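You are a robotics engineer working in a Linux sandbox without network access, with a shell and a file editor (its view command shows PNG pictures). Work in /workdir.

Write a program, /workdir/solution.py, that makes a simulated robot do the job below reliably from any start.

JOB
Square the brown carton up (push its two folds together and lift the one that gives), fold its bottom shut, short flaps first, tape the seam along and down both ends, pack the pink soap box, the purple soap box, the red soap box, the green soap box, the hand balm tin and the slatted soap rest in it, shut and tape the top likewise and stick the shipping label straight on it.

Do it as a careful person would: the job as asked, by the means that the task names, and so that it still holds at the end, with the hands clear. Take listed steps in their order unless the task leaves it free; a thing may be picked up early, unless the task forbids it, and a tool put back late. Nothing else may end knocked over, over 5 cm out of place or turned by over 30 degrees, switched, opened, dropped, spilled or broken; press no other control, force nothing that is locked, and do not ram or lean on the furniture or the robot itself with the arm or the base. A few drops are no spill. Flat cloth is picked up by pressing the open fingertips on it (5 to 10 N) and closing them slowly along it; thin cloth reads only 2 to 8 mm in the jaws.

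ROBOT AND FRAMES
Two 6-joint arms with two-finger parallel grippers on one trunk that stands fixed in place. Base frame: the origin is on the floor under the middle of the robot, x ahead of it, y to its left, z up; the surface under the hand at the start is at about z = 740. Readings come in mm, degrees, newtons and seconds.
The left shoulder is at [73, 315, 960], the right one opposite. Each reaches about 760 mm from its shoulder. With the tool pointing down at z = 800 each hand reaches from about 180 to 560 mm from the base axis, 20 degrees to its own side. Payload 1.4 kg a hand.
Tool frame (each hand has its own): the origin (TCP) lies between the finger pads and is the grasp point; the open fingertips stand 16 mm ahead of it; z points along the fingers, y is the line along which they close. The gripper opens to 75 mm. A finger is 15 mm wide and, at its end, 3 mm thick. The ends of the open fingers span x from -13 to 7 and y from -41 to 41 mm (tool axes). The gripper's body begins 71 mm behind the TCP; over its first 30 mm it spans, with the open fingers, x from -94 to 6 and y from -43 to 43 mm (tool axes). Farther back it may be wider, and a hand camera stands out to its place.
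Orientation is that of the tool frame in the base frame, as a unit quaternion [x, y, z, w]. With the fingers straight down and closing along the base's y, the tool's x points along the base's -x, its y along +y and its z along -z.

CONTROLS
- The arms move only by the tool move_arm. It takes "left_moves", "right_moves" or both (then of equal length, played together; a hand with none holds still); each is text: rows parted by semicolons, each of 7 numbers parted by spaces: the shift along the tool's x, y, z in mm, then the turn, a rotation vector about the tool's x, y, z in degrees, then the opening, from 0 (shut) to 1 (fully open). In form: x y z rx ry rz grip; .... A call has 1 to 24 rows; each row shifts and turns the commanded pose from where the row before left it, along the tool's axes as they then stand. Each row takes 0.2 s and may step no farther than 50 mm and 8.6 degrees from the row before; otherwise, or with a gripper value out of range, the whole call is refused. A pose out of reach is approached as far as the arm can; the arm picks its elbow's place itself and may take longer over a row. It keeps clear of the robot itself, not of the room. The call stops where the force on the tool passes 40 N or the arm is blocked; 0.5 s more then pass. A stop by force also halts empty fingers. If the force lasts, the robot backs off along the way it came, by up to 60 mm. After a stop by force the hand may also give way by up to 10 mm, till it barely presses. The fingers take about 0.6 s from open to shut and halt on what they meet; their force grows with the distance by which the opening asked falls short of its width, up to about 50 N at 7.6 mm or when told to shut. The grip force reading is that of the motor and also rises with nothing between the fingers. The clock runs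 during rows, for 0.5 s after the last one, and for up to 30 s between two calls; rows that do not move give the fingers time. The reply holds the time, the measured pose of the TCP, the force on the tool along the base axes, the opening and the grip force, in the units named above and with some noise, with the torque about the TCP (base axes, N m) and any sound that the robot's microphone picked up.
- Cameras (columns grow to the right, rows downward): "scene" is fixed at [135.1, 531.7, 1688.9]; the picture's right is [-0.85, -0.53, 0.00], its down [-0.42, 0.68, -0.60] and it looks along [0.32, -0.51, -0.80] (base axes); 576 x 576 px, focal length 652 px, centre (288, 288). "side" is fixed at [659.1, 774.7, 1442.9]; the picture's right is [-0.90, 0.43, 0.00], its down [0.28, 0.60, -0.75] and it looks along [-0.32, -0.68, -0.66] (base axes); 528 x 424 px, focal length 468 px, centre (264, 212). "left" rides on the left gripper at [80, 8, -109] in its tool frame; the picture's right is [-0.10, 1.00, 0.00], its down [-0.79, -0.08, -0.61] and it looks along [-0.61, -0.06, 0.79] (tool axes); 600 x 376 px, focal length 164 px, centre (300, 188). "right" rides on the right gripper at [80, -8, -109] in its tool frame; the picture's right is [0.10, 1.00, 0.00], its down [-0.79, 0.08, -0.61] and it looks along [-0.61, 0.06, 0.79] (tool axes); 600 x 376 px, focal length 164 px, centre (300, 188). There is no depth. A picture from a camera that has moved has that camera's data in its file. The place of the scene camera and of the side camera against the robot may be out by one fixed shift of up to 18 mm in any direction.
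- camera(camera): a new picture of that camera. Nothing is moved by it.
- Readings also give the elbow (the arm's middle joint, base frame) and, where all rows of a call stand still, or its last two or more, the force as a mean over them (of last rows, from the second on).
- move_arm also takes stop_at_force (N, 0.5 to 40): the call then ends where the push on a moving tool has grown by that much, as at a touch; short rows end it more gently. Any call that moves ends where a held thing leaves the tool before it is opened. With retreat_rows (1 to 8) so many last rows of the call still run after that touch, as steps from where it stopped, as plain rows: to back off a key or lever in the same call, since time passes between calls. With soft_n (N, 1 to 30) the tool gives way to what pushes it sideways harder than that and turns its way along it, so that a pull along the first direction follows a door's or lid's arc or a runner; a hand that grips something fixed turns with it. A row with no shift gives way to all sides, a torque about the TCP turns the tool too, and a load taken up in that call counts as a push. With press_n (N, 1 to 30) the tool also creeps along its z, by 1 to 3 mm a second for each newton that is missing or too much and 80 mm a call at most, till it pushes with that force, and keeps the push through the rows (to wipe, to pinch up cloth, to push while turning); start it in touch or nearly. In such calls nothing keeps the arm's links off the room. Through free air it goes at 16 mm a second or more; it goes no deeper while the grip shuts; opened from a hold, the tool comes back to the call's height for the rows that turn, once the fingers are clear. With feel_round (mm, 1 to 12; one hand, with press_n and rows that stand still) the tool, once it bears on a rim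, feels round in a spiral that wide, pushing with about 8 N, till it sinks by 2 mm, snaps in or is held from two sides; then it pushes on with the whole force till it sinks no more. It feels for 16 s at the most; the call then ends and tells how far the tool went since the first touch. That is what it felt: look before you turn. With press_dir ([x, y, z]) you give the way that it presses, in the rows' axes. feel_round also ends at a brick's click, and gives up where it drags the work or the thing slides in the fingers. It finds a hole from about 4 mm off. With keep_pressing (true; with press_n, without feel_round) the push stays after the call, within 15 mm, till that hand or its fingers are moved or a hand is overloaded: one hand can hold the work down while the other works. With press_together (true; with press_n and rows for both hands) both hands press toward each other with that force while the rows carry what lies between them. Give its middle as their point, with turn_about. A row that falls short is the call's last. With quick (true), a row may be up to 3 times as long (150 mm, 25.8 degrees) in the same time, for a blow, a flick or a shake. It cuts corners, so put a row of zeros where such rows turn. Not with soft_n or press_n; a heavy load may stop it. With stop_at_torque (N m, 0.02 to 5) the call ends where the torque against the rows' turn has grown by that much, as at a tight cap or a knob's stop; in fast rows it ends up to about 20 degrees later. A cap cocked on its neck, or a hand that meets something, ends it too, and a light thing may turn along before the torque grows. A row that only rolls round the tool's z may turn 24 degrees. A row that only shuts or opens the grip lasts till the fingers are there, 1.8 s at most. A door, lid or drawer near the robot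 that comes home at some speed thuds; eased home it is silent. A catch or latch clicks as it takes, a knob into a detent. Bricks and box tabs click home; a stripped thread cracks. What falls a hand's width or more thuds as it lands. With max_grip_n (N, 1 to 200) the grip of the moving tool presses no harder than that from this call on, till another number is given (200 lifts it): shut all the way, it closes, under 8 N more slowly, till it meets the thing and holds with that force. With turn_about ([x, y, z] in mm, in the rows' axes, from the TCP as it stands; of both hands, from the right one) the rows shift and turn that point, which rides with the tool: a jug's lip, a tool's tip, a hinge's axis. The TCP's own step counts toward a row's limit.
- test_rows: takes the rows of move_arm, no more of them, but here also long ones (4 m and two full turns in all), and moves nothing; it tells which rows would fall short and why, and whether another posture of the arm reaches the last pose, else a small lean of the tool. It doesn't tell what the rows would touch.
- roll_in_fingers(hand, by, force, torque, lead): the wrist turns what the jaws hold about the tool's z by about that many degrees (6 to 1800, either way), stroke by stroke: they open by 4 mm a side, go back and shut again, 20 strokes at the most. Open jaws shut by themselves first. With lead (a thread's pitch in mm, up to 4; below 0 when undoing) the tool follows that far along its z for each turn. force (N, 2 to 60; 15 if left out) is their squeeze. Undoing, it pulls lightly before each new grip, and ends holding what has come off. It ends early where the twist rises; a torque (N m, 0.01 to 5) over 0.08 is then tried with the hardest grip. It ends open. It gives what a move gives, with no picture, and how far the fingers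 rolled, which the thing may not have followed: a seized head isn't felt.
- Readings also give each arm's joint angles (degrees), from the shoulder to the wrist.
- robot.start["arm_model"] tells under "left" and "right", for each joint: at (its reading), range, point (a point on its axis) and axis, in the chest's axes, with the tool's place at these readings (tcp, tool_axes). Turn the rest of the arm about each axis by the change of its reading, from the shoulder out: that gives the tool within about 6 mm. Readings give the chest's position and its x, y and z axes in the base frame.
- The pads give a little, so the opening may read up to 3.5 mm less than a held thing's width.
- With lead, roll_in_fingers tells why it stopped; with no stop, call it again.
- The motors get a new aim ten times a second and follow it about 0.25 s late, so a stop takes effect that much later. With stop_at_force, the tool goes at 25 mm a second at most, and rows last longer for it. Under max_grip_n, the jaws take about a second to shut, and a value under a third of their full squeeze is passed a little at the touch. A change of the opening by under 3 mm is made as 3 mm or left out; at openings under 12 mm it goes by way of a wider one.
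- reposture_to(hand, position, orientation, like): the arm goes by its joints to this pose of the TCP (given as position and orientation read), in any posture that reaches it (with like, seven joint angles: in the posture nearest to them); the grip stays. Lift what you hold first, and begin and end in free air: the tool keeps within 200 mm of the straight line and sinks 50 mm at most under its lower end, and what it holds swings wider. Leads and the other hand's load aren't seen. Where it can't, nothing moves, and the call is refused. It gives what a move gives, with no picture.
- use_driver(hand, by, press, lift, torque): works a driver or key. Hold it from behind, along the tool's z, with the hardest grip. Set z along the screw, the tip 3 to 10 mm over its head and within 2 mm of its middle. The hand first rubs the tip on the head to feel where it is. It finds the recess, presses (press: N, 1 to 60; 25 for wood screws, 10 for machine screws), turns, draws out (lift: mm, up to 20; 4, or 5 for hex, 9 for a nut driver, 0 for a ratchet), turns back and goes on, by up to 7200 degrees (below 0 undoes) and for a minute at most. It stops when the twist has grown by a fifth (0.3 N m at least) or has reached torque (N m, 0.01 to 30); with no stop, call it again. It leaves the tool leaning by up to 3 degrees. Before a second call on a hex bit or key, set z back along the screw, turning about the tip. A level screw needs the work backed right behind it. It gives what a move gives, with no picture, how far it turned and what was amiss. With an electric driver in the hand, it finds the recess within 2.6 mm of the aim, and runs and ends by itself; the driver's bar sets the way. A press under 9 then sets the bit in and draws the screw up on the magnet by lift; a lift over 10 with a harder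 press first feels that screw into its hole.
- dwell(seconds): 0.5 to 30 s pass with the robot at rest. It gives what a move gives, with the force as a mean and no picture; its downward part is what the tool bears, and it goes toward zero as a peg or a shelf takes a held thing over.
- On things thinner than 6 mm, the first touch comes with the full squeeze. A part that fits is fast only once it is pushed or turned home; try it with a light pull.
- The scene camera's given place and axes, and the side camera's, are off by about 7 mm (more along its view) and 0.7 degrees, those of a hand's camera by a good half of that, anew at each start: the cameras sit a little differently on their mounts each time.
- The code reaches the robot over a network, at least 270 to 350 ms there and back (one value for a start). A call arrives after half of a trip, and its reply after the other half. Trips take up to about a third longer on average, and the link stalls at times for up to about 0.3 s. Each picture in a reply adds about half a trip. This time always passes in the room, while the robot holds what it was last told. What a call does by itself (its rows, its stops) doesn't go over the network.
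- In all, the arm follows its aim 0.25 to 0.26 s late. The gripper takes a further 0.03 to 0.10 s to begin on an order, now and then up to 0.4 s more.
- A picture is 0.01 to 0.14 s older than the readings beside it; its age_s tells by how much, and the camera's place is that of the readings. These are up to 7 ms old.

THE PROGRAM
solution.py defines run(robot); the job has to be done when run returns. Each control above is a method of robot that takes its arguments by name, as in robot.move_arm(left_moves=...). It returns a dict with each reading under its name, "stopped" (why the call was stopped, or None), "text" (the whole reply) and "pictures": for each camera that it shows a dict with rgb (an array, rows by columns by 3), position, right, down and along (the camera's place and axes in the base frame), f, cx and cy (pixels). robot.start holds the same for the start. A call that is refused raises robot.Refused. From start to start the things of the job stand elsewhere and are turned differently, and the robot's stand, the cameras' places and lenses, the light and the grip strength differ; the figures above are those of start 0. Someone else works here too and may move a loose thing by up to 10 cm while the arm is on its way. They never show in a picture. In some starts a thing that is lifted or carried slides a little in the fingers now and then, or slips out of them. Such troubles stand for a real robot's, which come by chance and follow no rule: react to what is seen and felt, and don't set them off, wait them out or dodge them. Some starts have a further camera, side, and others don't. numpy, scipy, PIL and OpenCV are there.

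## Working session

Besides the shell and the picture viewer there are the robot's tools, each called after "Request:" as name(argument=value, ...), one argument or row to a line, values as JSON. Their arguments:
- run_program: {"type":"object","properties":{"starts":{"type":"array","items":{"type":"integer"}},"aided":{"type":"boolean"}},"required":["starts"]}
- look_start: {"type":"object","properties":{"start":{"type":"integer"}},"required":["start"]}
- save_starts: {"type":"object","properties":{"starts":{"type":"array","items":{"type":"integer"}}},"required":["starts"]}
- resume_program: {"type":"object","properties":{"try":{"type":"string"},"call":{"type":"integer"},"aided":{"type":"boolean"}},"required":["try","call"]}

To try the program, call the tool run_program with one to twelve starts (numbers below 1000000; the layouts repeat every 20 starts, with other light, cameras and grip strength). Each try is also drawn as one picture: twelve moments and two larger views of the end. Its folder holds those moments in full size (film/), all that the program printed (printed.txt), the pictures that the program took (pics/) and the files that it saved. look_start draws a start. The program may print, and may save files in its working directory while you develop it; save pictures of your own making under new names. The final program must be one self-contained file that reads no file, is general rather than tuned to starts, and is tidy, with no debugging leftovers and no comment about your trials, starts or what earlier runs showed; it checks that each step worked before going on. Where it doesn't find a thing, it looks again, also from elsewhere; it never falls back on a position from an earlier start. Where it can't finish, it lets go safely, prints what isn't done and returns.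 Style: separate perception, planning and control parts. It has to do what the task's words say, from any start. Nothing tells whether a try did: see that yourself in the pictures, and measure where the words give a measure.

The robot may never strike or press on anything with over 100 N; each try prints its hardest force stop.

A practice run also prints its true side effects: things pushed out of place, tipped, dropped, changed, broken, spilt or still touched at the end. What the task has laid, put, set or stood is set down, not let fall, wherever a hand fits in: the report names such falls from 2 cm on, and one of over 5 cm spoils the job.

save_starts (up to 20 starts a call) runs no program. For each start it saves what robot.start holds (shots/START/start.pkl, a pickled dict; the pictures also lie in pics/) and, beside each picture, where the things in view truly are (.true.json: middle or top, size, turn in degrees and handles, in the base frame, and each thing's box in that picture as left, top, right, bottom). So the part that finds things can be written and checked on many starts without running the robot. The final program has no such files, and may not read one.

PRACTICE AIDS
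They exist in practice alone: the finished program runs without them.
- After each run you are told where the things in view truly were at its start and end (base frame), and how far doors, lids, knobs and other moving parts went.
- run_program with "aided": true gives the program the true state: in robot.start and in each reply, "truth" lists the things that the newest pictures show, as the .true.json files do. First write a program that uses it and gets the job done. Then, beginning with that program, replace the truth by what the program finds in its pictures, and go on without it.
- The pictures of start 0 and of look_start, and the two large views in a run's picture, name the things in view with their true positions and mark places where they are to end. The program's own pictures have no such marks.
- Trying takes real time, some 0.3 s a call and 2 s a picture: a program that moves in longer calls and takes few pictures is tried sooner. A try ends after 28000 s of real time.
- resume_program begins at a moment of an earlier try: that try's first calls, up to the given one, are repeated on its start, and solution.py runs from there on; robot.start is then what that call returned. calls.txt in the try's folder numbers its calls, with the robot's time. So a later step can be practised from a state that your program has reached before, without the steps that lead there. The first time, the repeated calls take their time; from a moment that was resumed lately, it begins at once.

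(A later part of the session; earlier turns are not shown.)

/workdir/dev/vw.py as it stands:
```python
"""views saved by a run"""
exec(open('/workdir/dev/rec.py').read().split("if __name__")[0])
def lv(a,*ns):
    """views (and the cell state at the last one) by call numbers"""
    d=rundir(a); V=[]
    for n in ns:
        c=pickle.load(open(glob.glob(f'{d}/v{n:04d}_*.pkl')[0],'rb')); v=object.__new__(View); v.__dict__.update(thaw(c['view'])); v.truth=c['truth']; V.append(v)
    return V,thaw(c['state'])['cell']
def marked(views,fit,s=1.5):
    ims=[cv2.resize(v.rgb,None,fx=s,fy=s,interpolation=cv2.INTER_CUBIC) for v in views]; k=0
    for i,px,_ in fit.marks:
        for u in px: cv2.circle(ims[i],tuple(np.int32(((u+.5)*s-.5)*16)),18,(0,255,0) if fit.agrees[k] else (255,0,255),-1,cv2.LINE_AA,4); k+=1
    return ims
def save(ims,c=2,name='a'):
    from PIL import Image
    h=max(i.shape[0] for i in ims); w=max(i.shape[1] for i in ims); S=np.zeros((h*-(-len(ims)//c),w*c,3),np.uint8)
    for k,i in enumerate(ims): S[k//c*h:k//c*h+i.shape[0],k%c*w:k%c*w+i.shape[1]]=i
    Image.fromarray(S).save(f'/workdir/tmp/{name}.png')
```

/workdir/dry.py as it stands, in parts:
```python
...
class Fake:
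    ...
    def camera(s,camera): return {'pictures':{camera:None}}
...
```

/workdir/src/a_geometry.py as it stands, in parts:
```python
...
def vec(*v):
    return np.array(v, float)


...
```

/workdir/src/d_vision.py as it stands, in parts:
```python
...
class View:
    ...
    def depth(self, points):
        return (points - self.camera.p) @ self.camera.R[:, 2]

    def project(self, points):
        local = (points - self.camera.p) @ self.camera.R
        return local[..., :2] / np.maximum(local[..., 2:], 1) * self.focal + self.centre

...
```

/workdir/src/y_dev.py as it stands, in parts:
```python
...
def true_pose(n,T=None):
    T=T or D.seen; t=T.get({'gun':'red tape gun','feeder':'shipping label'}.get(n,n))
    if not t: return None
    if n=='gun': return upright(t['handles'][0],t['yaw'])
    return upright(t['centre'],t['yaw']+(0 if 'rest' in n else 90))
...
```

```bash
cd /workdir; cat src/g_poses.py
```

```text
# --------------------------------------------------------------------------------------
# Planning: how the hands take and push things
# --------------------------------------------------------------------------------------
FINGER_GIVE = 0.25  # mm for each newton by which a fingertip bends away unread
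SQUEEZE = 28.0
PUSH_TIP = vec(-3, 0, FINGERTIP)


class FoldPush:
    """A fingertip at each fold of the lying carton: the shut left fingers, and the open right hand's outer finger."""

    OPENING = {"left": 0.0, "right": 50.0}
    TIP = {"left": vec(0, 0, FINGERTIP), "right": vec(7, -25, FINGERTIP)}

    def __init__(self, flat, along, tilt):
        self.place, self.tilt = flat @ Pose(along * X), tilt

    def left(self, y, z, force=0.0, lean=None):
        return self._pose("left", y - FINGER_GIVE * force, z, rot(X, -(lean or 20 + force / 3)), (0, -force, 0))

    def right(self, y, z, force=0.0, down=0.0):
        R = rot(X, 18) @ rot(Y, -np.interp(z, (60, 140), (self.tilt, 10)))
        return self._pose("right", y + FINGER_GIVE * force, z, R, (0, force, -down))

    def tip(self, hand, pose):
        return self.place.inv().apply(pose.apply(self.TIP[hand]))

    def shear(self, left, right):
        """How far the carton is open between the hands in these poses."""
        span = self.tip("left", left)[1] - self.tip("right", right)[1]
        return math.degrees(math.acos(np.clip((span - 2 * FOLD_LEFT) / 160, -1, 1)))

    def _pose(self, hand, y, z, R, push):
        point = self.place(0, y, z)
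        return under_load(hand, tip_pose(point, self.place.R @ R @ DOWN, self.TIP[hand]), (self.place.R @ push, point))


def right_fold(shear, below):
    """(y, z) of a point just below the fold that swings up as the carton opens."""
    return -2 - FOLD_LEFT - 160 * cos(shear), 160 * sin(shear) - below


def on_flat(flat, hand, z, push=(0, 0, 0)):
    """The shut fingers standing on the flat carton, toward this hand's fold."""
    point = flat(0, -80 + 125 * SIDE[hand], z)
    return under_load(hand, tip_pose(point, flat.R @ rot(Z, -20 * SIDE[hand]) @ DOWN, PUSH_TIP), (vec(*push), point))


def behind_flap(tube, gap, above=0.0):
    """The shut left fingers hanging behind the edge of the lying tube's upper flap."""
    return tip_pose(tube(-ON_FLAPS - 5 - gap, 0, 2 * HALF_WIDTH - 10 + above), tube.R @ rot(X, -12) @ rot(Z, -90) @ DOWN)


def tumble_poses(hand, tube, goal, pitch, skew, along):
    """A pinch on the lying tube's upper near flap that stands it up at goal: the tool's poses, step by step."""
    lying = Pose(Z * (HALF_WIDTH + CARD / 2))
    R = rot(Z, -SIDE[hand] * skew) @ rot(X, 90 * SIDE[hand]) @ TOOL_AT_ZERO
    hold = tip_pose(vec(-LONG_HINGE - 40, along, HALF_WIDTH), R)
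    poses = [(tube @ lying @ hold).turned(tube.R @ rot(Y, pitch) @ tube.R.T, (tube @ lying)(-LONG_HINGE - 50, 0, HALF_WIDTH))]
    for tilt, lift in ((pitch + 4, 4), (30, 14), (45, 21), (60, 26), (75, 28), (92, 28), (92, 0)):
        height = ON_FLAPS * sin(tilt) + (HALF_WIDTH + CARD / 2) * abs(cos(min(tilt, 90))) + lift
        poses.append(tube.toward(goal, min(1, (tilt - pitch) / (90 - pitch))) @ Pose(height * Z, rot(Y, tilt)) @ hold)
    return poses


def pinching(carton, which, angle, along, tilt, depth=35.0):
    """A pinch on a flap from its edge, this far along it, with the hand leaning toward that end."""
    flap = carton.flap(which, angle)
    return flap @ tip_pose(vec(0, along, FLAP - depth), rot(Z, -math.copysign(90, tilt)) @ rot(Y, -abs(tilt)) @ DOWN)


# The edge of a finger that can bear on a flap: the tip's two corners, then the hollow back up to the hand.
FINGER_EDGE = np.array([(7, 0, 16)] + [(np.interp(z, (-55, -52, -46, -36, -25, -12, 2, 16),
                                                  (-94, -76, -58, -41, -29, -21, -16, -13)), 0, z)
                                       for z in np.linspace(16, -55, 40)])
OVERBEND = 160.0  # a short flap bent this far springs back to about level
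SHORT_OF, LONG_OF = {"left": LEFT, "right": RIGHT}, {"left": FAR, "right": NEAR}


def against(flap, R, radius, gap):
    """The tool pose, turned as R, whose fingers bear on the flap's outer face with their tips this far from the crease."""
    edge = (FINGER_EDGE - PUSH_TIP) @ R.T @ flap.R
    nearest = edge[edge[:, 2] + radius <= FLAP + 1, 0].min()
    return tip_pose(flap(gap - nearest, 0, radius), R, PUSH_TIP)


def on_short_flap(carton, hand, angle, gap=0.0):
    """Over the full carton the left hand comes with the back of its fingers down, to go on to hold both flaps."""
    if carton.on_flaps:
        R = rot(X, -SIDE[hand] * np.interp(angle, (25, 80, 100, 160), (18, 38, 38, 15))) @ rot(Z, -SIDE[hand] * 90)
    elif hand == "left":
        R = rot(Y, -np.interp(angle, (30, 90), (25, 15))) @ rot(Z, 90) @ rot(Y, np.interp(angle, (20, 70), (30, 41)))
    else:
        R = rot(Z, 90) @ rot(Y, -np.interp(angle, (25, 90), (20, 50)))
    return against(carton.flap(SHORT_OF[hand], angle), carton.place.R @ R @ DOWN, np.interp(angle, (90, 130), (66, 58)), gap)


def on_long_flap(carton, hand, angle, gap=0.0):
    ahead = np.interp(angle, (20, 80), (20, 10)) if hand == "left" else 0
    lean = np.interp(angle, (30, 65), (29, 45))
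    R = rot(Z, -90) @ rot(Y, -ahead) @ rot(X, -SIDE[hand] * lean) @ rot(Z, -SIDE[hand] * 90)
    return against(carton.flap(LONG_OF[hand], angle), carton.place.R @ R @ DOWN, np.interp(angle, (50, 85), (64, 57)), gap)


def across_short_flaps(carton, y, height, lean, pushes=(0, 0), x=-17.0):
    """The left fingers' backs as a bar: the tips at y on one short flap, the roots on the other."""
    R = carton.place.R @ rot(Y, -12) @ rot(Z, 90) @ rot(Y, lean) @ DOWN
    tip, root = (carton.place(x, y + back, carton.short_hinge + height) for back in (0, 106))
    return under_load("left", tip_pose(tip, R, (-13, 0, FINGERTIP)), (-pushes[0] * Z, tip), (-pushes[1] * Z, root))


def far_flap_pinch(carton, angle):
    return pinching(carton, FAR, angle, -85, -52, 38)


def near_flap_pinch(carton, angle):
    return pinching(carton, NEAR, angle, -35, -30, 38)


def astride_seam(carton, height, push=0.0):
    """The left fingertips on both long flaps, toward the end where the tape arrives last."""
    point = carton.place(0, 55, carton.top + height)
    R = carton.place.R @ rot(X, -30) @ rot(Z, -90) @ DOWN
    return under_load("left", tip_pose(point, R, (7, 0, FINGERTIP)), (-push * Z, point))


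def beside_seam(carton, height, push=0.0):
    """The left fingertips on one long flap, out of the gun's way."""
    point = carton.place(60, 30, carton.top + height)
    R = carton.place.R @ rot(Y, 35) @ rot(X, -10) @ rot(Z, -90) @ DOWN
    return under_load("left", tip_pose(point, R, (7, 0, FINGERTIP)), (-push * Z, point))


# The right hand's two holds on the gun's handle: the one that reaches it where it is kept, and the one for taping.
CARRY_HOLD = Pose((20, 0, -4), DOWN)
TAPING_HOLD = Pose((45, 0, -4), rot(Y, -15) @ np.diag([1.0, -1, -1]))
GUN_BALLS = np.array([(-45, 0, 0, 18), (-15, 0, 0, 18), (232, -31, 0, 30), (205, -15, 0, 34), (130, 25, 0, 36)]
                     + [(*(ROLL[:2] + 34 * vec(cos(a), sin(a))), z, 20) for a in range(0, 360, 45) for z in (-9, 9)], float)


def with_gun(gun, hold, push=(0, 0, 0)):
    """What the right hand aims at to hold the gun in this pose, with the roller pushing."""
    return under_load("right", gun @ hold, (GUN_WEIGHT * Z, gun.apply(GUN_MASS_CENTRE)), (vec(*push), gun.apply(ROLLER)))


def gun_on(carton, y, height, tilt, x=0.0):
    """The gun head down, its roller across the seam at y and this high over the top, its handle tilted forward."""
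    R = carton.place.R @ rot(X, -tilt) @ np.c_[-Z, -Y, -X]
    return Pose(carton.place(x, y, carton.top + height) - R @ ROLLER, R)


def clamping(hand, axis, gap=0.0, force=0.0):
    """The shut fingers on this hand's long wall, where the x axis of axis passes through the carton."""
    R = rot(X, -40) @ rot(Z, 180) if hand == "left" else np.eye(3)
    R = R @ rot(Y, 45) @ TOOL_AT_ZERO @ rot(Z, -80 * SIDE[hand])
    point = axis(SIDE[hand] * (HALF_WIDTH + CARD / 2 + gap), 0, 0)
    return under_load(hand, tip_pose(point, axis.R @ R, PUSH_TIP), (-SIDE[hand] * force * axis.R[:, 0], point))


def quarter_turn(carton, turned):
    """The way of the clamping axis that rolls the carton over its far lower edge. The carton hinges freely on the
    fingertips, so they take it where it will hang nearly as it is to stand, lift it past the tipping point and set it down."""
    y, z = carton.hangs_from
    ahead = y + carton.ends[0]
    start = carton.place @ Pose((0, y, z))
    top = turned.place @ Pose((0, 70, math.hypot(ahead, z) + 13))
    end = turned.place @ Pose((0, turned.ends[1] - z, ahead + 1))
    return [start, start.toward(top, 0.15).shifted(8 * Z), top, top.toward(end, 0.8), end]


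def beside_wall(carton, hand, gap, height):
    """The shut fingers at this hand's long wall, where a push turns the carton to the left."""
    point = carton.place(SIDE[hand] * (HALF_WIDTH + 12 + gap), 30 + 50 * SIDE[hand], height)
    return tip_pose(point, rot(Z, heading(point - arm_base(hand))) @ rot(Y, -18) @ DOWN, PUSH_TIP)


PACKING_LEAN, STACK_AT, STACK_GRIP, ITEM_OPENING = 29.0, 47.0, 8.0, 72.0


def holding(name, turn, lean=PACKING_LEAN, slant=0.0, along=0.0, height=None):
    """The left hand's hold on one of the goods, and the grasp that leads to it, both seen from the spot under it.
    A grasp slanted across the thing reaches farther; the thing comes straight between the pads as they close."""
    level = height - 22 if height else 3.5 + GOODS[name][2] / 5
    tips = vec((STACK_GRIP * lean / PACKING_LEAN + along) * ("tin" not in name), 0, level + 0.35 * abs(slant))
    return [upright((0, 0, 0), turn) @ tip_pose(tips, rot(X, aslant) @ rot(Y, -lean) @ DOWN) for aslant in (0, slant)]


def tipping(name, pose, hold, spot, side):
    """The left hand's way that sets a thing held on edge down at spot, tipped so far to one side that it falls flat.
    Gives where it will lie, too."""
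    stood, height = footing(name, pose)
    edge, thing = spot(0, side * GOODS[name][2] / 2, 1), spot @ stood.inv() @ pose
    tipped = (thing @ hold).turned(spot.R @ rot(X, -48 * side) @ spot.R.T, edge)
    way = [(tipped @ Pose(-60 * Z)).shifted(40 * Z), tipped @ Pose(-15 * Z), tipped]
    return upright(edge + spot.R @ (0, side * height / 2, -1), spot.yaw + 90 * (height > GOODS[name][1] + 5)), way


def in_carton(carton, name, end, floor, above=0.0):
    """The left hand bringing a thing down onto the stack at this end, leaning away from the robot as it rises."""
    hold = upright((-3, end * (STACK_AT + STACK_GRIP * ("tin" in name)), floor + above), 90 * end) @ holding(name, 0)[0]
    lean = np.interp(floor + above, (0, 40, 70, 195), (7, 3, 3, 20))
    return carton.place @ hold.turned(rot(Y, -lean), hold(0, 0, FINGERTIP))


def load_balls(name):
    """Balls that cover a thing that is carried, in its own frame."""
    if name not in GOODS:
        return GUN_BALLS if name == "gun" else np.array([(-17, 0, 0, 40), (23, 0, -8, 40)], float)
    length, width, height = GOODS[name]
    return np.array([(x * (length - height) / 2, y * (width - height) / 2, height / 2, 0.6 * height)
                     for x in (-1, 0, 1) for y in (-1, 1)])


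def label_pinch(label, tilt, skew, depth=11.0):
    """The right fingers over and under the label's free end."""
    R = rot(Y, tilt) @ rot(Z, skew) @ rot(X, 90) @ TOOL_AT_ZERO
    return label @ tip_pose(vec(depth - LABEL_SIZE[0] / 2, 0, 0), R, PUSH_TIP)


def label_spot(carton, side):
    """The label's place on top of the carton: along the seam, its free end toward the right hand."""
    return carton.place @ upright((30 * side, 0, carton.top), -90)


def on_label(spot, x, y, height, push=0.0):
    point = spot(x, y, height)
    R = rot(Z, -60) @ rot(Y, -25) @ DOWN
    return under_load("left", tip_pose(point, R, (7, 0, FINGERTIP)), (-push * Z, point))


# --------------------------------------------------------------------------------------
# Planning: where on the bench to do each step
# --------------------------------------------------------------------------------------
class Planner:
    """Picks places and holds that leave the joints and the other things the most room.
    A move is (hand, pose, opening) and maybe the balls of what the hand holds."""

    def __init__(self, arms, room):
        self.arms, self.room = arms, room

    def ease(self, moves, obstacles, floor=-np.inf, sweep=()):
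        """1 where there is ample room for all moves and for the balls of sweep, below 0 where there is none."""
        worst = min(1.0, obstacles.gap(sweep) / 15) if len(sweep) else 1.0
        for hand, pose, opening, *held in moves:
            if worst <= floor:
                break
            worst = min(worst, self.arms[hand].margin(pose) / 12)
            if worst > floor:
                worst = min(worst, obstacles.gap(np.vstack([arm_balls(hand, pose, opening), placed(pose, held)])) / 20)
        return worst

    def best(self, options, moves, but=("carton",), cost=lambda option: 0.0, sweep=lambda option: ()):
        """The option whose ease is greatest once its cost is taken off, and that ease."""
        obstacles = self.room.obstacles("table", *but)
        chosen, merit = None, -np.inf
        for option in sorted(options, key=cost):
            if 1 - cost(option) <= merit:
                break
            rating = self.ease(moves(option), obstacles, merit + cost(option), sweep(option)) - cost(option)
            if rating > merit:
                chosen, merit = option, rating
        return chosen, merit + cost(chosen)

    def place(self, usual, span, turns, moves, sweep, step=15.0):
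        """The easiest place near the usual one."""
        line = np.arange(-span, span + 0.1, step)
        options = [upright(usual.p + (x, y, 0), usual.yaw + turn) for x in line for y in line for turn in turns]
        return self.best(options, moves, sweep=sweep, cost=lambda place: apart(place, usual) / 400)[0]

    def look_pose(self, hand, target, distance, elevation, other_arm, bearing=45.0, roll=0.0):
        """A pose from which the hand's camera sees the target past the fingers, about as asked if it can."""
        def pose(option):
            aside, rise, rolled, farther = option
            facing = rot(Z, -SIDE[hand] * (bearing + aside)) @ rot(Y, min(elevation + rise, 90) - 90)
            R = facing @ rot(Z, roll + rolled) @ rot(Y, 10) @ DOWN
            return Pose(target + facing @ Z * (distance + farther) - R @ self.arms[hand].mount.p, R)

        options = [option for option in itertools.product(range(-75, 76, 15), (-20, -10, 0, 10), (-30, 0, 30), (-40, 0, 60))
                   if ball_gap(placed(pose(option), (0, 0, -70, 110)), other_arm) > 20]
        option, _ = self.best(options, lambda o: [(hand, pose(o), 0)], but=(),
                              cost=lambda o: abs(o[0]) / 200 + abs(o[1]) / 80 + abs(o[2]) / 300 + abs(o[3]) / 400)
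        return pose(option)

    def fold_push(self, flat):
        option, ease = self.best(itertools.product(range(-36, 37, 12), (0, 10, 20, 28)),
                                 lambda o: fold_moves(FoldPush(flat, *o)),
                                 cost=lambda o: abs(o[0]) / 200 + abs(o[1] - 15) / 150)
        return FoldPush(flat, *option), ease

    def opening_place(self, flat):
        """Where the flat carton is best opened: where it lies, if there is room at its folds and toward the robot."""
        def sweep(place):
            return placed(place, [(x, y, 5, 0) for x in (-ON_FLAPS, 0, ON_FLAPS) for y in (FOLD_LEFT, -80, FOLD_RIGHT)])

        if flat.p[0] > 352 and abs(flat.yaw) < 20 and self.fold_push(flat)[1] > 0.1:
            return flat
        options = [upright((x, y, TABLE), yaw) for x in (368, 385, 400) for y in range(-60, 181, 10) for yaw in range(-9, 7, 3)]
        return self.best(options, lambda place: fold_moves(FoldPush(place, 0, 10)), sweep=sweep,
                         cost=lambda place: apart(place, flat) / 500)[0]

    def tumble(self, tube, goal):
        """The hand and its poses for standing the tube up, and their ease."""
        def poses(option):
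            way = tumble_poses(option[0], tube, goal, *option[1:])
            return [way[0] @ Pose(-55 * Z), *way, way[-1] @ Pose(-80 * Z)]

        options = itertools.product(HANDS, (6, 12, 18, 24), (20, 30, 40), (-20, 0, 20))
        option, ease = self.best(options, lambda o: ((o[0], pose, 40) for pose in poses(o)),
                                 cost=lambda o: o[1] / 60 + abs(o[3]) / 200)
        return option[0], poses(option), ease

    def taping_place(self, carton):
        return self.place(upright((415, -25, TABLE), 65), 75, range(-15, 16, 5),
                          lambda place: taping_moves(carton.at(place)), footprint)

    def folding_place(self, carton):
        return self.place(upright((375, 0, TABLE), -12 if carton.on_flaps else -24), 75, range(-18, 25, 6),
                          lambda place: folding_moves(carton.at(place)), footprint)

    def regrasp_place(self):
        """Where on its board the gun can be laid for the hand to change its hold, out of the carton's way."""
        board = self.room.poses["tool board"]
        options = [upright(board(x, y, BOARD + GUN_HALF), yaw) @ Pose(-ROLL)
                   for x in range(-120, 121, 15) for y in range(-84, 85, 14) for yaw in range(-125, -54, 10)]

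        def moves(gun):
            return (("right", (gun @ hold).shifted(up * Z), 65) for up in (0, 110) for hold in (TAPING_HOLD, CARRY_HOLD))

        return self.best(options, moves, but=("gun", "tool board"),
                         sweep=lambda gun: np.vstack([placed(gun.shifted(up * Z), GUN_BALLS) for up in (0, 40)]),
                         cost=lambda gun: max(0, gun(-57, 0, 0)[1] + 260) / 200 + abs(gun.yaw + 90) / 200)

    def turning_place(self, carton, turned):
        """Where the clamped carton is set down after a quarter turn."""
        def standing(middle):
            return turned.at(middle @ Pose(Y * (turned.ends[0] - turned.ends[1]) / 2))

        def moves(middle):
            *_, top, _, end = quarter_turn(carton, standing(middle))
            for hand, (axis, gap) in itertools.product(HANDS, ((top, 0), (end, 0), (end.shifted(40 * Z), 50))):
                yield hand, clamping(hand, axis, gap), 0

        return standing(self.place(upright((395, 0, TABLE), 68), 75, range(-15, 16, 5), moves, footprint)).place

    def pick(self, name, leans=(PACKING_LEAN,), slants=(0, -7, 7), alongs=(0,)):
        """The left hand's hold and grasp on one of the goods where it is, both in its own frame, and their ease."""
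        pose = self.room.poses[name]
        spot, height = footing(name, pose)

        def holds(option):
            return [spot @ hold for hold in holding(name, *option, height * on_edge(pose))]

        turns = range(0, 360, 15) if "tin" in name and not on_edge(pose) else (0, 180)
        option, ease = self.best(itertools.product(turns, leans, slants, alongs), lambda o: over_item(holds(o)[1]),
                                 but=(name, "goods board"),
                                 cost=lambda o: abs(wrap(spot.yaw + o[0] + 10)) / 1000 + abs(o[2]) / 25 + abs(o[3]) / 50)
        return *(pose.inv() @ hold for hold in holds(option)), ease

    def sight_height(self, grasp, point):
        """From how high above a grasp the left camera sees round the point, past the robot's own body."""
        body = Solids(self.room.solids["robot"])
        for height in range(34, 200, 25):
            eye = grasp.shifted(height * Z).apply(self.arms["left"].mount.p)
            if body.hits(eye, np.array([point - eye, point - eye - 35 * X])).min() > 1:
                break
        return height

    def stack_height(self, carton, end, but):
        """How high over the table the next of the goods will lie at this end of the carton."""
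        return max(self.room.floor_under(carton.place(x - 3, y + end * STACK_AT, 0), but)
                   for x in (-20, 0, 20) for y in (-25, 0, 25)) - TABLE

    def tipping_place(self, name, hold):
        """A free place on the table to tip over a thing that is held on edge: where it will lie, and the hand's way."""
        def tipped(option):
            return tipping(name, self.room.poses[name], hold, upright((*option[:2], TABLE), option[2]), option[3])

        options = itertools.product(range(300, 541, 40), range(150, 601, 40), range(0, 360, 30), (-1, 1))
        option, _ = self.best(options, lambda o: [("left", pose, 50) for pose in tipped(o)[1]], but=(name,),
                              sweep=lambda o: placed(tipped(o)[0], load_balls(name) + (0, 0, 0, 20)),
                              cost=lambda o: math.dist(o[:2], (400, 330)) / 600)
        return tipped(option)

    def relay_place(self, name, hold):
        """A free place on the table for a thing in this hold, from where it can be taken as packing needs."""
        turn = 180 * (abs(wrap(hold.yaw - 180)) > 90) if "tin" not in name else hold.yaw - 180
        options = [upright((x, y, TABLE), yaw - turn) for x in range(300, 541, 30) for y in range(150, 601, 30)
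                   for yaw in range(-60, 61, 20)]
        return self.best(options, lambda place: (*over_item(place @ hold), *over_item(place @ holding(name, turn)[0])),
                         but=(name,), sweep=lambda place: placed(place, load_balls(name)),
                         cost=lambda place: np.linalg.norm(place.p - self.room.poses[name].p) / 1000)[0]

    def labelling(self, carton, yaws=range(120, 161, 5)):
        """To which of the yaws the carton is to be turned, on which side of the seam the label goes, and the pinch's tilt and skew."""
        def moves(option):
            yaw, side, tilt, skew = option
            turned = carton.at(upright(carton.place.p, yaw))
            spot = label_spot(turned, side)
            for label, depth in ((self.room.poses["feeder"], 11), (self.room.poses["feeder"], -25), (spot, 11),
                                 (spot.shifted(50 * Z), -70)):
                yield "right", label_pinch(label, tilt, skew, depth), 20
            yield "left", on_label(spot, 35, 0, 0), 0
            for hand in HANDS:
                yield hand, beside_wall(turned, hand, 10, turned.top - 25), 0

        options = itertools.product(yaws, (-1, 1), (25, 30, 35), (0, 8, 16))
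        return self.best(options, moves, but=("carton", "feeder"),
                         cost=lambda o: abs(o[0] - carton.place.yaw) / 300 + (o[2] - 25) / 100 + o[3] / 100)


def sidestep(flat):
    """How far the carton is pushed to the right as it opens, to bring it to the middle of the bench."""
    return float(np.clip(flat.p[1], 50, 130))


def footprint(place, radius=143.0):
    """Balls round all that the standing carton may sweep as it turns."""
    return np.array([(*(place.p + (radius * cos(a), radius * sin(a), 3)), 0) for a in range(0, 360, 20)])


def over_item(grasp):
    return [("left", grasp.shifted(up * Z), ITEM_OPENING) for up in (0, 60)]


def fold_moves(push):
    yield "right", push.right(FOLD_RIGHT - 9, 0), 50
    yield "right", push.right(FOLD_RIGHT, 5, SQUEEZE), 50
    yield "left", push.left(FOLD_LEFT + 9, 0, lean=8), 0
    yield "left", push.left(FOLD_LEFT - 12, 0), 0
    yield "right", push.right(*right_fold(92, 10)).shifted(-sidestep(push.place) * Y), 50


def folding_moves(carton):
    yield "right", far_flap_pinch(carton, 60), 0
    for hand in HANDS:
        for angle, gap in ((0, 40), (45, -10), (92, -5), (OVERBEND if carton.on_flaps else 92, -5)):
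            yield hand, on_short_flap(carton, hand, angle, gap), 20
    yield "right", far_flap_pinch(carton, 0) @ Pose(-50 * Z), 45
    yield "right", far_flap_pinch(carton, 0), 45
    yield "left", near_flap_pinch(carton, 0) @ Pose(-50 * Z), 45
    yield "left", near_flap_pinch(carton, 0), 45
    if not carton.on_flaps:
        yield "left", across_short_flaps(carton, -50, 0, 38, (4, 4)), 0
        yield from packing_moves(carton)


def packing_moves(carton):
    for end, above in itertools.product((1, -1), (0, 70, 205)):
        yield "left", in_carton(carton, "pink soap box", end, 7, above), 66


def taping_moves(carton):
    held = placed(TAPING_HOLD.inv(), GUN_BALLS)
    for y, height, tilt in ((-150, -42, 0), (-160, 50, 0), (122, -20, 49), (122, -46, 50), (130, 10, 43), (150, -45, 25)):
        yield "right", with_gun(gun_on(carton, y, height, tilt), TAPING_HOLD), HANDLE_WIDTH, *held
    for angle in (0, 35):
        yield "left", near_flap_pinch(carton, angle), 0
    for hand in HANDS:
        for angle, gap in ((15, 40), (55, -10), (94, -5)):
            yield hand, on_long_flap(carton, hand, angle, gap), 50
    yield "left", astride_seam(carton, 60), 68
    yield "left", astride_seam(carton, 0, 24), 35
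    yield "left", beside_seam(carton, 0, 22), 0
```

```bash
cd /workdir; cat > tmp/q1.py <<'E'
exec(open('/workdir/dev/vw.py').read())
import os
fs=sorted(glob.glob('runs/090_start106/v03[1-3]*'))
print(fs)
V,c=lv('90_106',319,324,334)
for v in V: print(v.camera.p, v.tool.p, v.tool.R[:,2])
ims=[]
for v in V:
    im=v.rgb.copy(); im[v.hidden>0]=im[v.hidden>0]//2+np.uint8([100,0,0])
    p=true_pose('pink soap box',v.truth)
    u=v.project(vec(261,390,766)); cv2.circle(im,tuple(np.int32(u)),4,(0,255,0),-1)
    ims.append(im)
save(ims)
E
ls runs/090_start106/v03[1-3]*; python3 tmp/q1.py
```

```text
runs/090_start106/v0313_l.pkl
runs/090_start106/v0315_l.pkl
runs/090_start106/v0320_l.pkl
runs/090_start106/v0327_l.pkl
runs/090_start106/v0330_l.pkl
runs/090_start106/v0331_r.pkl
runs/090_start106/v0335_l.pkl
['runs/090_start106/v0313_l.pkl', 'runs/090_start106/v0315_l.pkl', 'runs/090_start106/v0320_l.pkl', 'runs/090_start106/v0327_l.pkl', 'runs/090_start106/v0330_l.pkl', 'runs/090_start106/v0331_r.pkl', 'runs/090_start106/v0335_l.pkl']Traceback (most recent call last):
  File "/workdir/tmp/q1.py", line 5, in <module>
    V,c=lv('90_106',319,324,334)
        ~~^^^^^^^^^^^^^^^^^^^^^^
  File "<string>", line 7, in lv
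IndexError: list index out of range
```

```bash
cd /workdir; cat src/c_things.py
```

```text
# --------------------------------------------------------------------------------------
# The things of the job
# --------------------------------------------------------------------------------------
TABLE = 740.0
SHEET_LEAN = 32.0


class Solid:
    """A box, or a drum round its z axis. stuff says how it looks; without stuff it only hides and hinders."""

    def __init__(self, pose, size, stuff=None, drum=False):
        self.pose, self.size, self.stuff, self.drum = pose, np.array(size, float), stuff, drum


class Solids:
    """Several solids, stacked for quick questions."""

    def __init__(self, solids):
        self.R = np.array([s.pose.R for s in solids])
        self.p = np.array([s.pose.p for s in solids])
        self.half = np.array([s.size for s in solids]) / 2
        self.drums = np.array([s.drum for s in solids])

    def gaps(self, balls):
        """The distance from each ball to the nearest solid."""
        local = np.abs((balls[None, :, :3] - self.p[:, None]) @ self.R)
        local[self.drums, :, :2] = np.linalg.norm(local[self.drums, :, :2], axis=2, keepdims=True) * (1, 0)
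        beyond = local - self.half[:, None]
        distance = np.linalg.norm(np.maximum(beyond, 0), axis=2) + np.minimum(beyond.max(axis=2), 0)
        return (distance - balls[:, 3]).min(axis=0)

    def gap(self, balls):
        return self.gaps(balls).min()

    def hits(self, origin, rays):
        """How far along each ray (in ray lengths) each solid is met."""
        start = (origin - self.p)[:, None] @ self.R
        ahead = rays[None] @ self.R + 1e-9
        a, b = (-self.half[:, None] - start) / ahead, (self.half[:, None] - start) / ahead
        if self.drums.any():
            s, d, radius = start[self.drums, :, :2], ahead[self.drums, :, :2], self.half[self.drums, :1]
            middle = -(s * d).sum(axis=2) / (d * d).sum(axis=2)
            chord = np.sqrt(np.maximum(middle ** 2 - ((s * s).sum(axis=2) - radius ** 2) / (d * d).sum(axis=2), 0))
            a[self.drums, :, 0], b[self.drums, :, 0] = middle - chord, middle + chord
        near, far = np.minimum(a, b).max(axis=2), np.maximum(a, b).min(axis=2)
        return np.where((near < far) & (near > 0), near, np.inf)


class Room:
    """What stands where: the solids and the pose of each thing, by name."""

    def __init__(self):
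        self.poses = {}
        self.solids = {"table": [Solid(Pose((500, 0, TABLE - 50)), (1400, 2400, 100))],
                       "robot": [Solid(Pose((20, 0, 804)), (292, 760, 124)), Solid(Pose((0, 0, 1200)), (60, 60, 700))]
                       + [Solid(Pose(arm_base(hand) - 60 * Z), (110, 110, 120), drum=True) for hand in HANDS]}

    def put(self, name, pose, solids=None):
        self.poses[name] = pose
        self.solids[name] = SHAPES[name](pose) if solids is None else solids

    def remove(self, name):
        self.solids.pop(name, None)

    def without(self, *names):
        return [solid for name, solids in self.solids.items() if name not in names for solid in solids]

    def floor_under(self, point, but):
        """The height of the top of what lies under a point of the bench, within a hand's width."""
        above = vec(*point[:2], TABLE + 100)
        return above[2] - Solids(self.without(but, "robot")).hits(above, -Z[None]).min()

    def obstacles(self, *but):
        return Solids(self.without(*but))


# The carton's own frame lies in the middle of the squared tube: x across the seam, y along it, z through it.
CARD = 3.5
HALF_WIDTH, HALF_LENGTH, FLAP = 81.7, 111.7, 80.0  # to the middle of the card
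LONG_HINGE, SHORT_HINGE = 50.5, 46.5
NEAR, FAR, RIGHT, LEFT = range(4)  # the long flaps at -x and +x, the short ones at -y and +y
OPEN, SHUT = (0, 0, 0, 0), (90, 90, 90, 90)
ON_FLAPS, ON_BOTTOM = LONG_HINGE + FLAP + 0.5, LONG_HINGE + CARD / 2  # height of the middle as it stands
FLAT_SHEAR = 2.0
FOLD_LEFT, FOLD_RIGHT = 110.0, -270.0  # of the flat carton, from the middle of the wall that lies lowest


def carton_solids(middle, upper=OPEN, lower=OPEN, shear=90.0):
    across = vec(sin(shear), -cos(shear), 0) * (HALF_WIDTH - CARD / 2)
    first = -X * (HALF_WIDTH - CARD / 2)
    along = Y * (HALF_LENGTH - CARD / 2)
    walls = ((first, 180), (first + 2 * across, 0), (first + across - along, shear + 180), (first + across + along, shear))
    solids = []
    for i, (centre, facing) in enumerate(walls):
        length, hinge = (2 * HALF_LENGTH, LONG_HINGE) if i < 2 else (2 * HALF_WIDTH, SHORT_HINGE)
        wall = middle @ upright(centre, facing) @ Pose(X * CARD / 2)
        solids.append(Solid(wall, (CARD, length, 2 * hinge), "card"))
        for end, angle in ((1, upper[i]), (-1, lower[i])):
            flap = wall @ Pose(end * hinge * Z, rot(Y, -end * angle)) @ Pose(end * FLAP / 2 * Z)
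            solids.append(Solid(flap, (CARD, length - 9, FLAP), "card"))
    return solids


def lying_carton(place, shear=FLAT_SHEAR):
    """The carton on a long wall, an open end toward the robot; place is under the middle of that wall."""
    return carton_solids(place @ Pose(Z * (HALF_WIDTH + CARD / 2), np.c_[Z, Y, -X]), shear=shear)


class Carton:
    """The standing carton: its place on the table, whether it stands on open flaps, how its upper flaps lie
    and whether they are taped, the angle between its walls, and where in it the goods lie."""

    def __init__(self, place, on_flaps, flaps=OPEN):
        self.place, self.on_flaps, self.flaps, self.shear = place, on_flaps, tuple(flaps), 90.0
        self.taped, self.contents = False, {}
        self.middle = ON_FLAPS if on_flaps else ON_BOTTOM
        self.long_hinge, self.short_hinge = self.middle + LONG_HINGE, self.middle + SHORT_HINGE
        self.top = self.long_hinge + CARD / 2
        self.ends = (HALF_LENGTH + CARD / 2,) * 2  # how far it reaches toward -y and +y
        self.hangs_from = (78, 132)  # y and z of a spot on its long walls from which it hangs rolled a quarter turn

    def at(self, place=None, flaps=None, shear=None):
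        carton = copy.copy(self)
        carton.place, carton.shear = place or self.place, shear or self.shear
        carton.flaps = self.flaps if flaps is None else tuple(flaps)
        return carton

    def flap(self, which, angle):
        """An upper flap's frame: origin in the middle of its crease, x out of its outer face, z toward its edge."""
        out, height = (HALF_WIDTH, self.long_hinge) if which in (NEAR, FAR) else (HALF_LENGTH, self.short_hinge)
        return self.place @ upright(height * Z, (180, 0, -90, 90)[which]) @ Pose(out * X, rot(Y, -angle))

    def variants(self):
        """The ways in which a step that was broken off may have left the flaps."""
        states = [SHUT] if self.taped else [self.flaps, OPEN, (0, 0, 50, 50), (0, 0, 92, 92), (0, 31, 88, 88),
                                            (18, 31, 88, 88), (52, 52, 88, 88), SHUT]
        return [self.at(flaps=flaps) for flaps in states]

    def holds(self, point):
        return all(np.abs(self.place.inv().apply(point)[:2]) < (HALF_WIDTH, HALF_LENGTH))

    def attitude(self):
        return Pose(Z * self.middle)

    def solids(self):
        middle = self.place @ self.attitude() @ Pose(Y * HALF_WIDTH * cos(self.shear))
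        return carton_solids(middle, self.flaps, OPEN if self.on_flaps else SHUT, self.shear)


class CartonOnEnd(Carton):
    """The carton halfway turned over: on an end wall, its open flaps pointing along y."""

    def __init__(self, place):
        super().__init__(place, on_flaps=False)
        self.middle, self.ends, self.hangs_from = self.ends[0], (ON_BOTTOM, ON_FLAPS), (LONG_HINGE - 8, HALF_LENGTH + 9)

    def variants(self):
        return [self]

    def attitude(self):
        return Pose(Z * self.middle, rot(X, -90) @ rot(Z, 90 - self.shear))


def resting(size, stuff):
    return lambda place: [Solid(place @ Pose(Z * size[2] / 2), size, stuff)]


# The gun's frame: origin in the handle, x toward the head, z along the roller's axle (up where it lies).
BOARD = 11.0
GUN_HALF, GUN_WEIGHT, GUN_MASS_CENTRE = 29.0, 4.8, vec(124, 10, 0)
ROLL, ROLL_RADIUS = vec(130, 25.5, 0), 53.0
ROLLER, ROLLER_RADIUS = vec(232, -31.5, 0), 14.0
HANDLE_WIDTH, TAPE_WIDTH = 24.0, 48.0


def gun_solids(gun):
    return [Solid(gun @ Pose((6.5, 0, 0)), (125, HANDLE_WIDTH, 26), "red"),
            Solid(gun @ Pose(ROLL), (2 * ROLL_RADIUS, 2 * ROLL_RADIUS, 52), "tape", drum=True),
            Solid(gun @ Pose(ROLL + 26 * Z), (74, 74, 3), "red", drum=True),
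            Solid(gun @ Pose((215, -24, 0)), (62, 44, 56))]


def hanging_gun_solids(gun):
    """The gun as it shows from the front: its handle, its roll, and the tape that runs from there to the roller."""
    return gun_solids(gun)[:2] + [Solid(gun @ Pose((198.5, 5.5, 0), rot(Z, -64)), (96, 1, TAPE_WIDTH), "tape"),
                                  Solid(gun @ Pose(ROLLER), (26, 22, TAPE_WIDTH), "tape")]


# The label's frame: origin in its middle, x along it, into the feeder.
LABEL_SIZE, FEEDER_HEIGHT = vec(114, 76, 0.3), 75.0


def label_solids(label):
    return [Solid(label, LABEL_SIZE, "white")]


def feeder_solids(label):
    return label_solids(label) + [Solid(label @ Pose((30, 0, -FEEDER_HEIGHT / 2 - 0.5)), (110, 120, FEEDER_HEIGHT), "dark")]


# The goods, in the order of packing. Each one's frame lies under its middle, with x along it.
SOAP, TIN, REST, SLAT_PITCH = (82, 54, 31), (49, 49, 24), (90, 52, 19), 16.0
GOODS = {"pink soap box": SOAP, "purple soap box": SOAP, "red soap box": SOAP, "green soap box": SOAP,
         "hand balm tin": TIN, "slatted soap rest": REST}


def attitudes(name):
    """One of the goods lying flat, on a side and on an end, seen from the spot under its middle."""
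    length, width, height = GOODS[name]
    return [Pose(), Pose((0, -height / 2, width / 2), rot(X, -90)),
            Pose((0, -height / 2, length / 2), rot(X, -90) @ rot(Z, 90))]


def on_edge(pose):
    return pose.R[2, 2] < 0.7


def footing(name, pose):
    """The spot under the middle of one of the goods, with y the way in which the fingers take it, and its height."""
    height = np.abs(pose.R[2]) @ GOODS[name]
    across = pose.R[:, 2 if on_edge(pose) else 1]
    return upright(pose(0, 0, GOODS[name][2] / 2) - height / 2 * Z, heading(across) - 90), height


def tin_solids(place):
    return [Solid(place @ Pose(Z * (TIN[2] - 1)), (47, 47, 2), "white", drum=True),
            Solid(place @ Pose(Z * (TIN[2] / 2 - 1)), (TIN[0], TIN[1], TIN[2] - 2), drum=True)]


def rest_solids(place):
    return ([Solid(place @ Pose((x * SLAT_PITCH, 0, REST[2] - 0.5)), (10, REST[1], 1), "slats") for x in np.arange(-2.5, 3)]
            + [Solid(place @ Pose(8 * Z), (88, 50, 16))])


def wall_solids(board):
    """The wall that stands beyond the tool board, with more room left at its door, where the elbow swings."""
    return [Solid(Pose((x, board.p[1] - out - 200, 1100)), (800, 400, 1000)) for x, out in ((550, 250), (-250, 200))]


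SHAPES = {name: resting(SOAP, name.split()[0]) for name in GOODS if "box" in name}
SHAPES.update({"hand balm tin": tin_solids, "slatted soap rest": rest_solids, "carton": lying_carton,
               "goods board": resting((330, 170, BOARD), "wood"), "tool board": resting((320, 250, BOARD), "wood"),
               "gun": gun_solids, "feeder": feeder_solids, "label": label_solids})
```

```bash
cd /workdir; sed -i "s/319,324,334/320,327,313,315/" tmp/q1.py; python3 tmp/q1.py
```

```text
['runs/090_start106/v0313_l.pkl', 'runs/090_start106/v0315_l.pkl', 'runs/090_start106/v0320_l.pkl', 'runs/090_start106/v0327_l.pkl', 'runs/090_start106/v0330_l.pkl', 'runs/090_start106/v0331_r.pkl', 'runs/090_start106/v0335_l.pkl']
[135.6 429.5 865.7] [260.  390.6 810.3] [ 0.5 -0.2 -0.9]
[189.6 456.2 959.1] [264.  372.3 872.6] [ 0.2 -0.2 -1. ]
[241.  379.9 994.4] [304.3 308.  890. ] [ 0.1 -0.1 -1. ]
[377.2 346.1 991.7] [440.5 273.6 887.7] [ 0.1 -0.1 -1. ]
```

View /workdir/tmp/a.png

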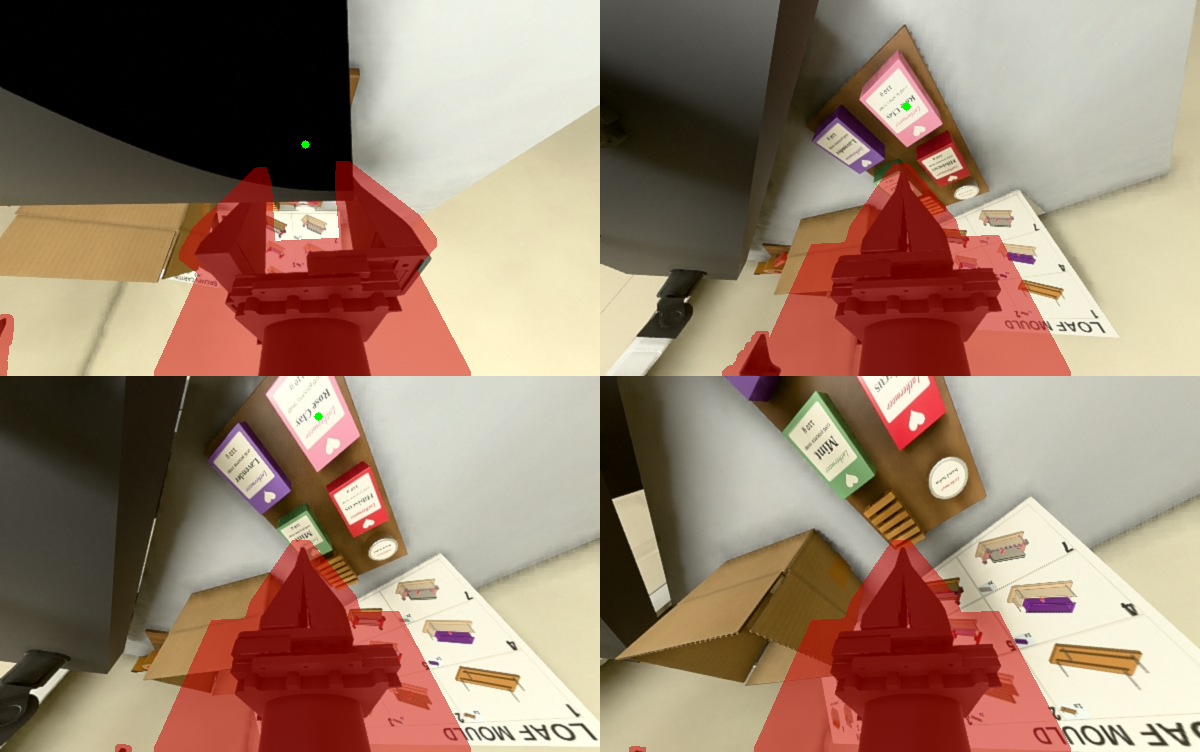

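```bash
cd /workdir; cat > tmp/q1.py <<'E'
exec(open('/workdir/dev/vw.py').read())
import os
V,c=lv('90_106',320,327,313,330)
ims=[]
for v in V:
    im=cv2.resize(v.rgb,None,fx=1.3,fy=1.3)
    for z,col in ((860,(0,255,0)),(795,(255,255,0))):
      for y in range(300,521,20):
        for x in (154,):
            p=vec(x,y,z)
            if v.depth(p)>3:
                u=v.project(p)*1.3; cv2.circle(im,tuple(np.int32(u)),2,col,-1); cv2.putText(im,str(y),tuple(np.int32(u+3)),0,.3,col)
    ims.append(im)
im=cv2.imread('runs/090_start106/s0321_trouble.jpg')[...,::-1]
ims[3]=im
save(ims)
E
python3 tmp/q1.py
```

```text
(no output)
```

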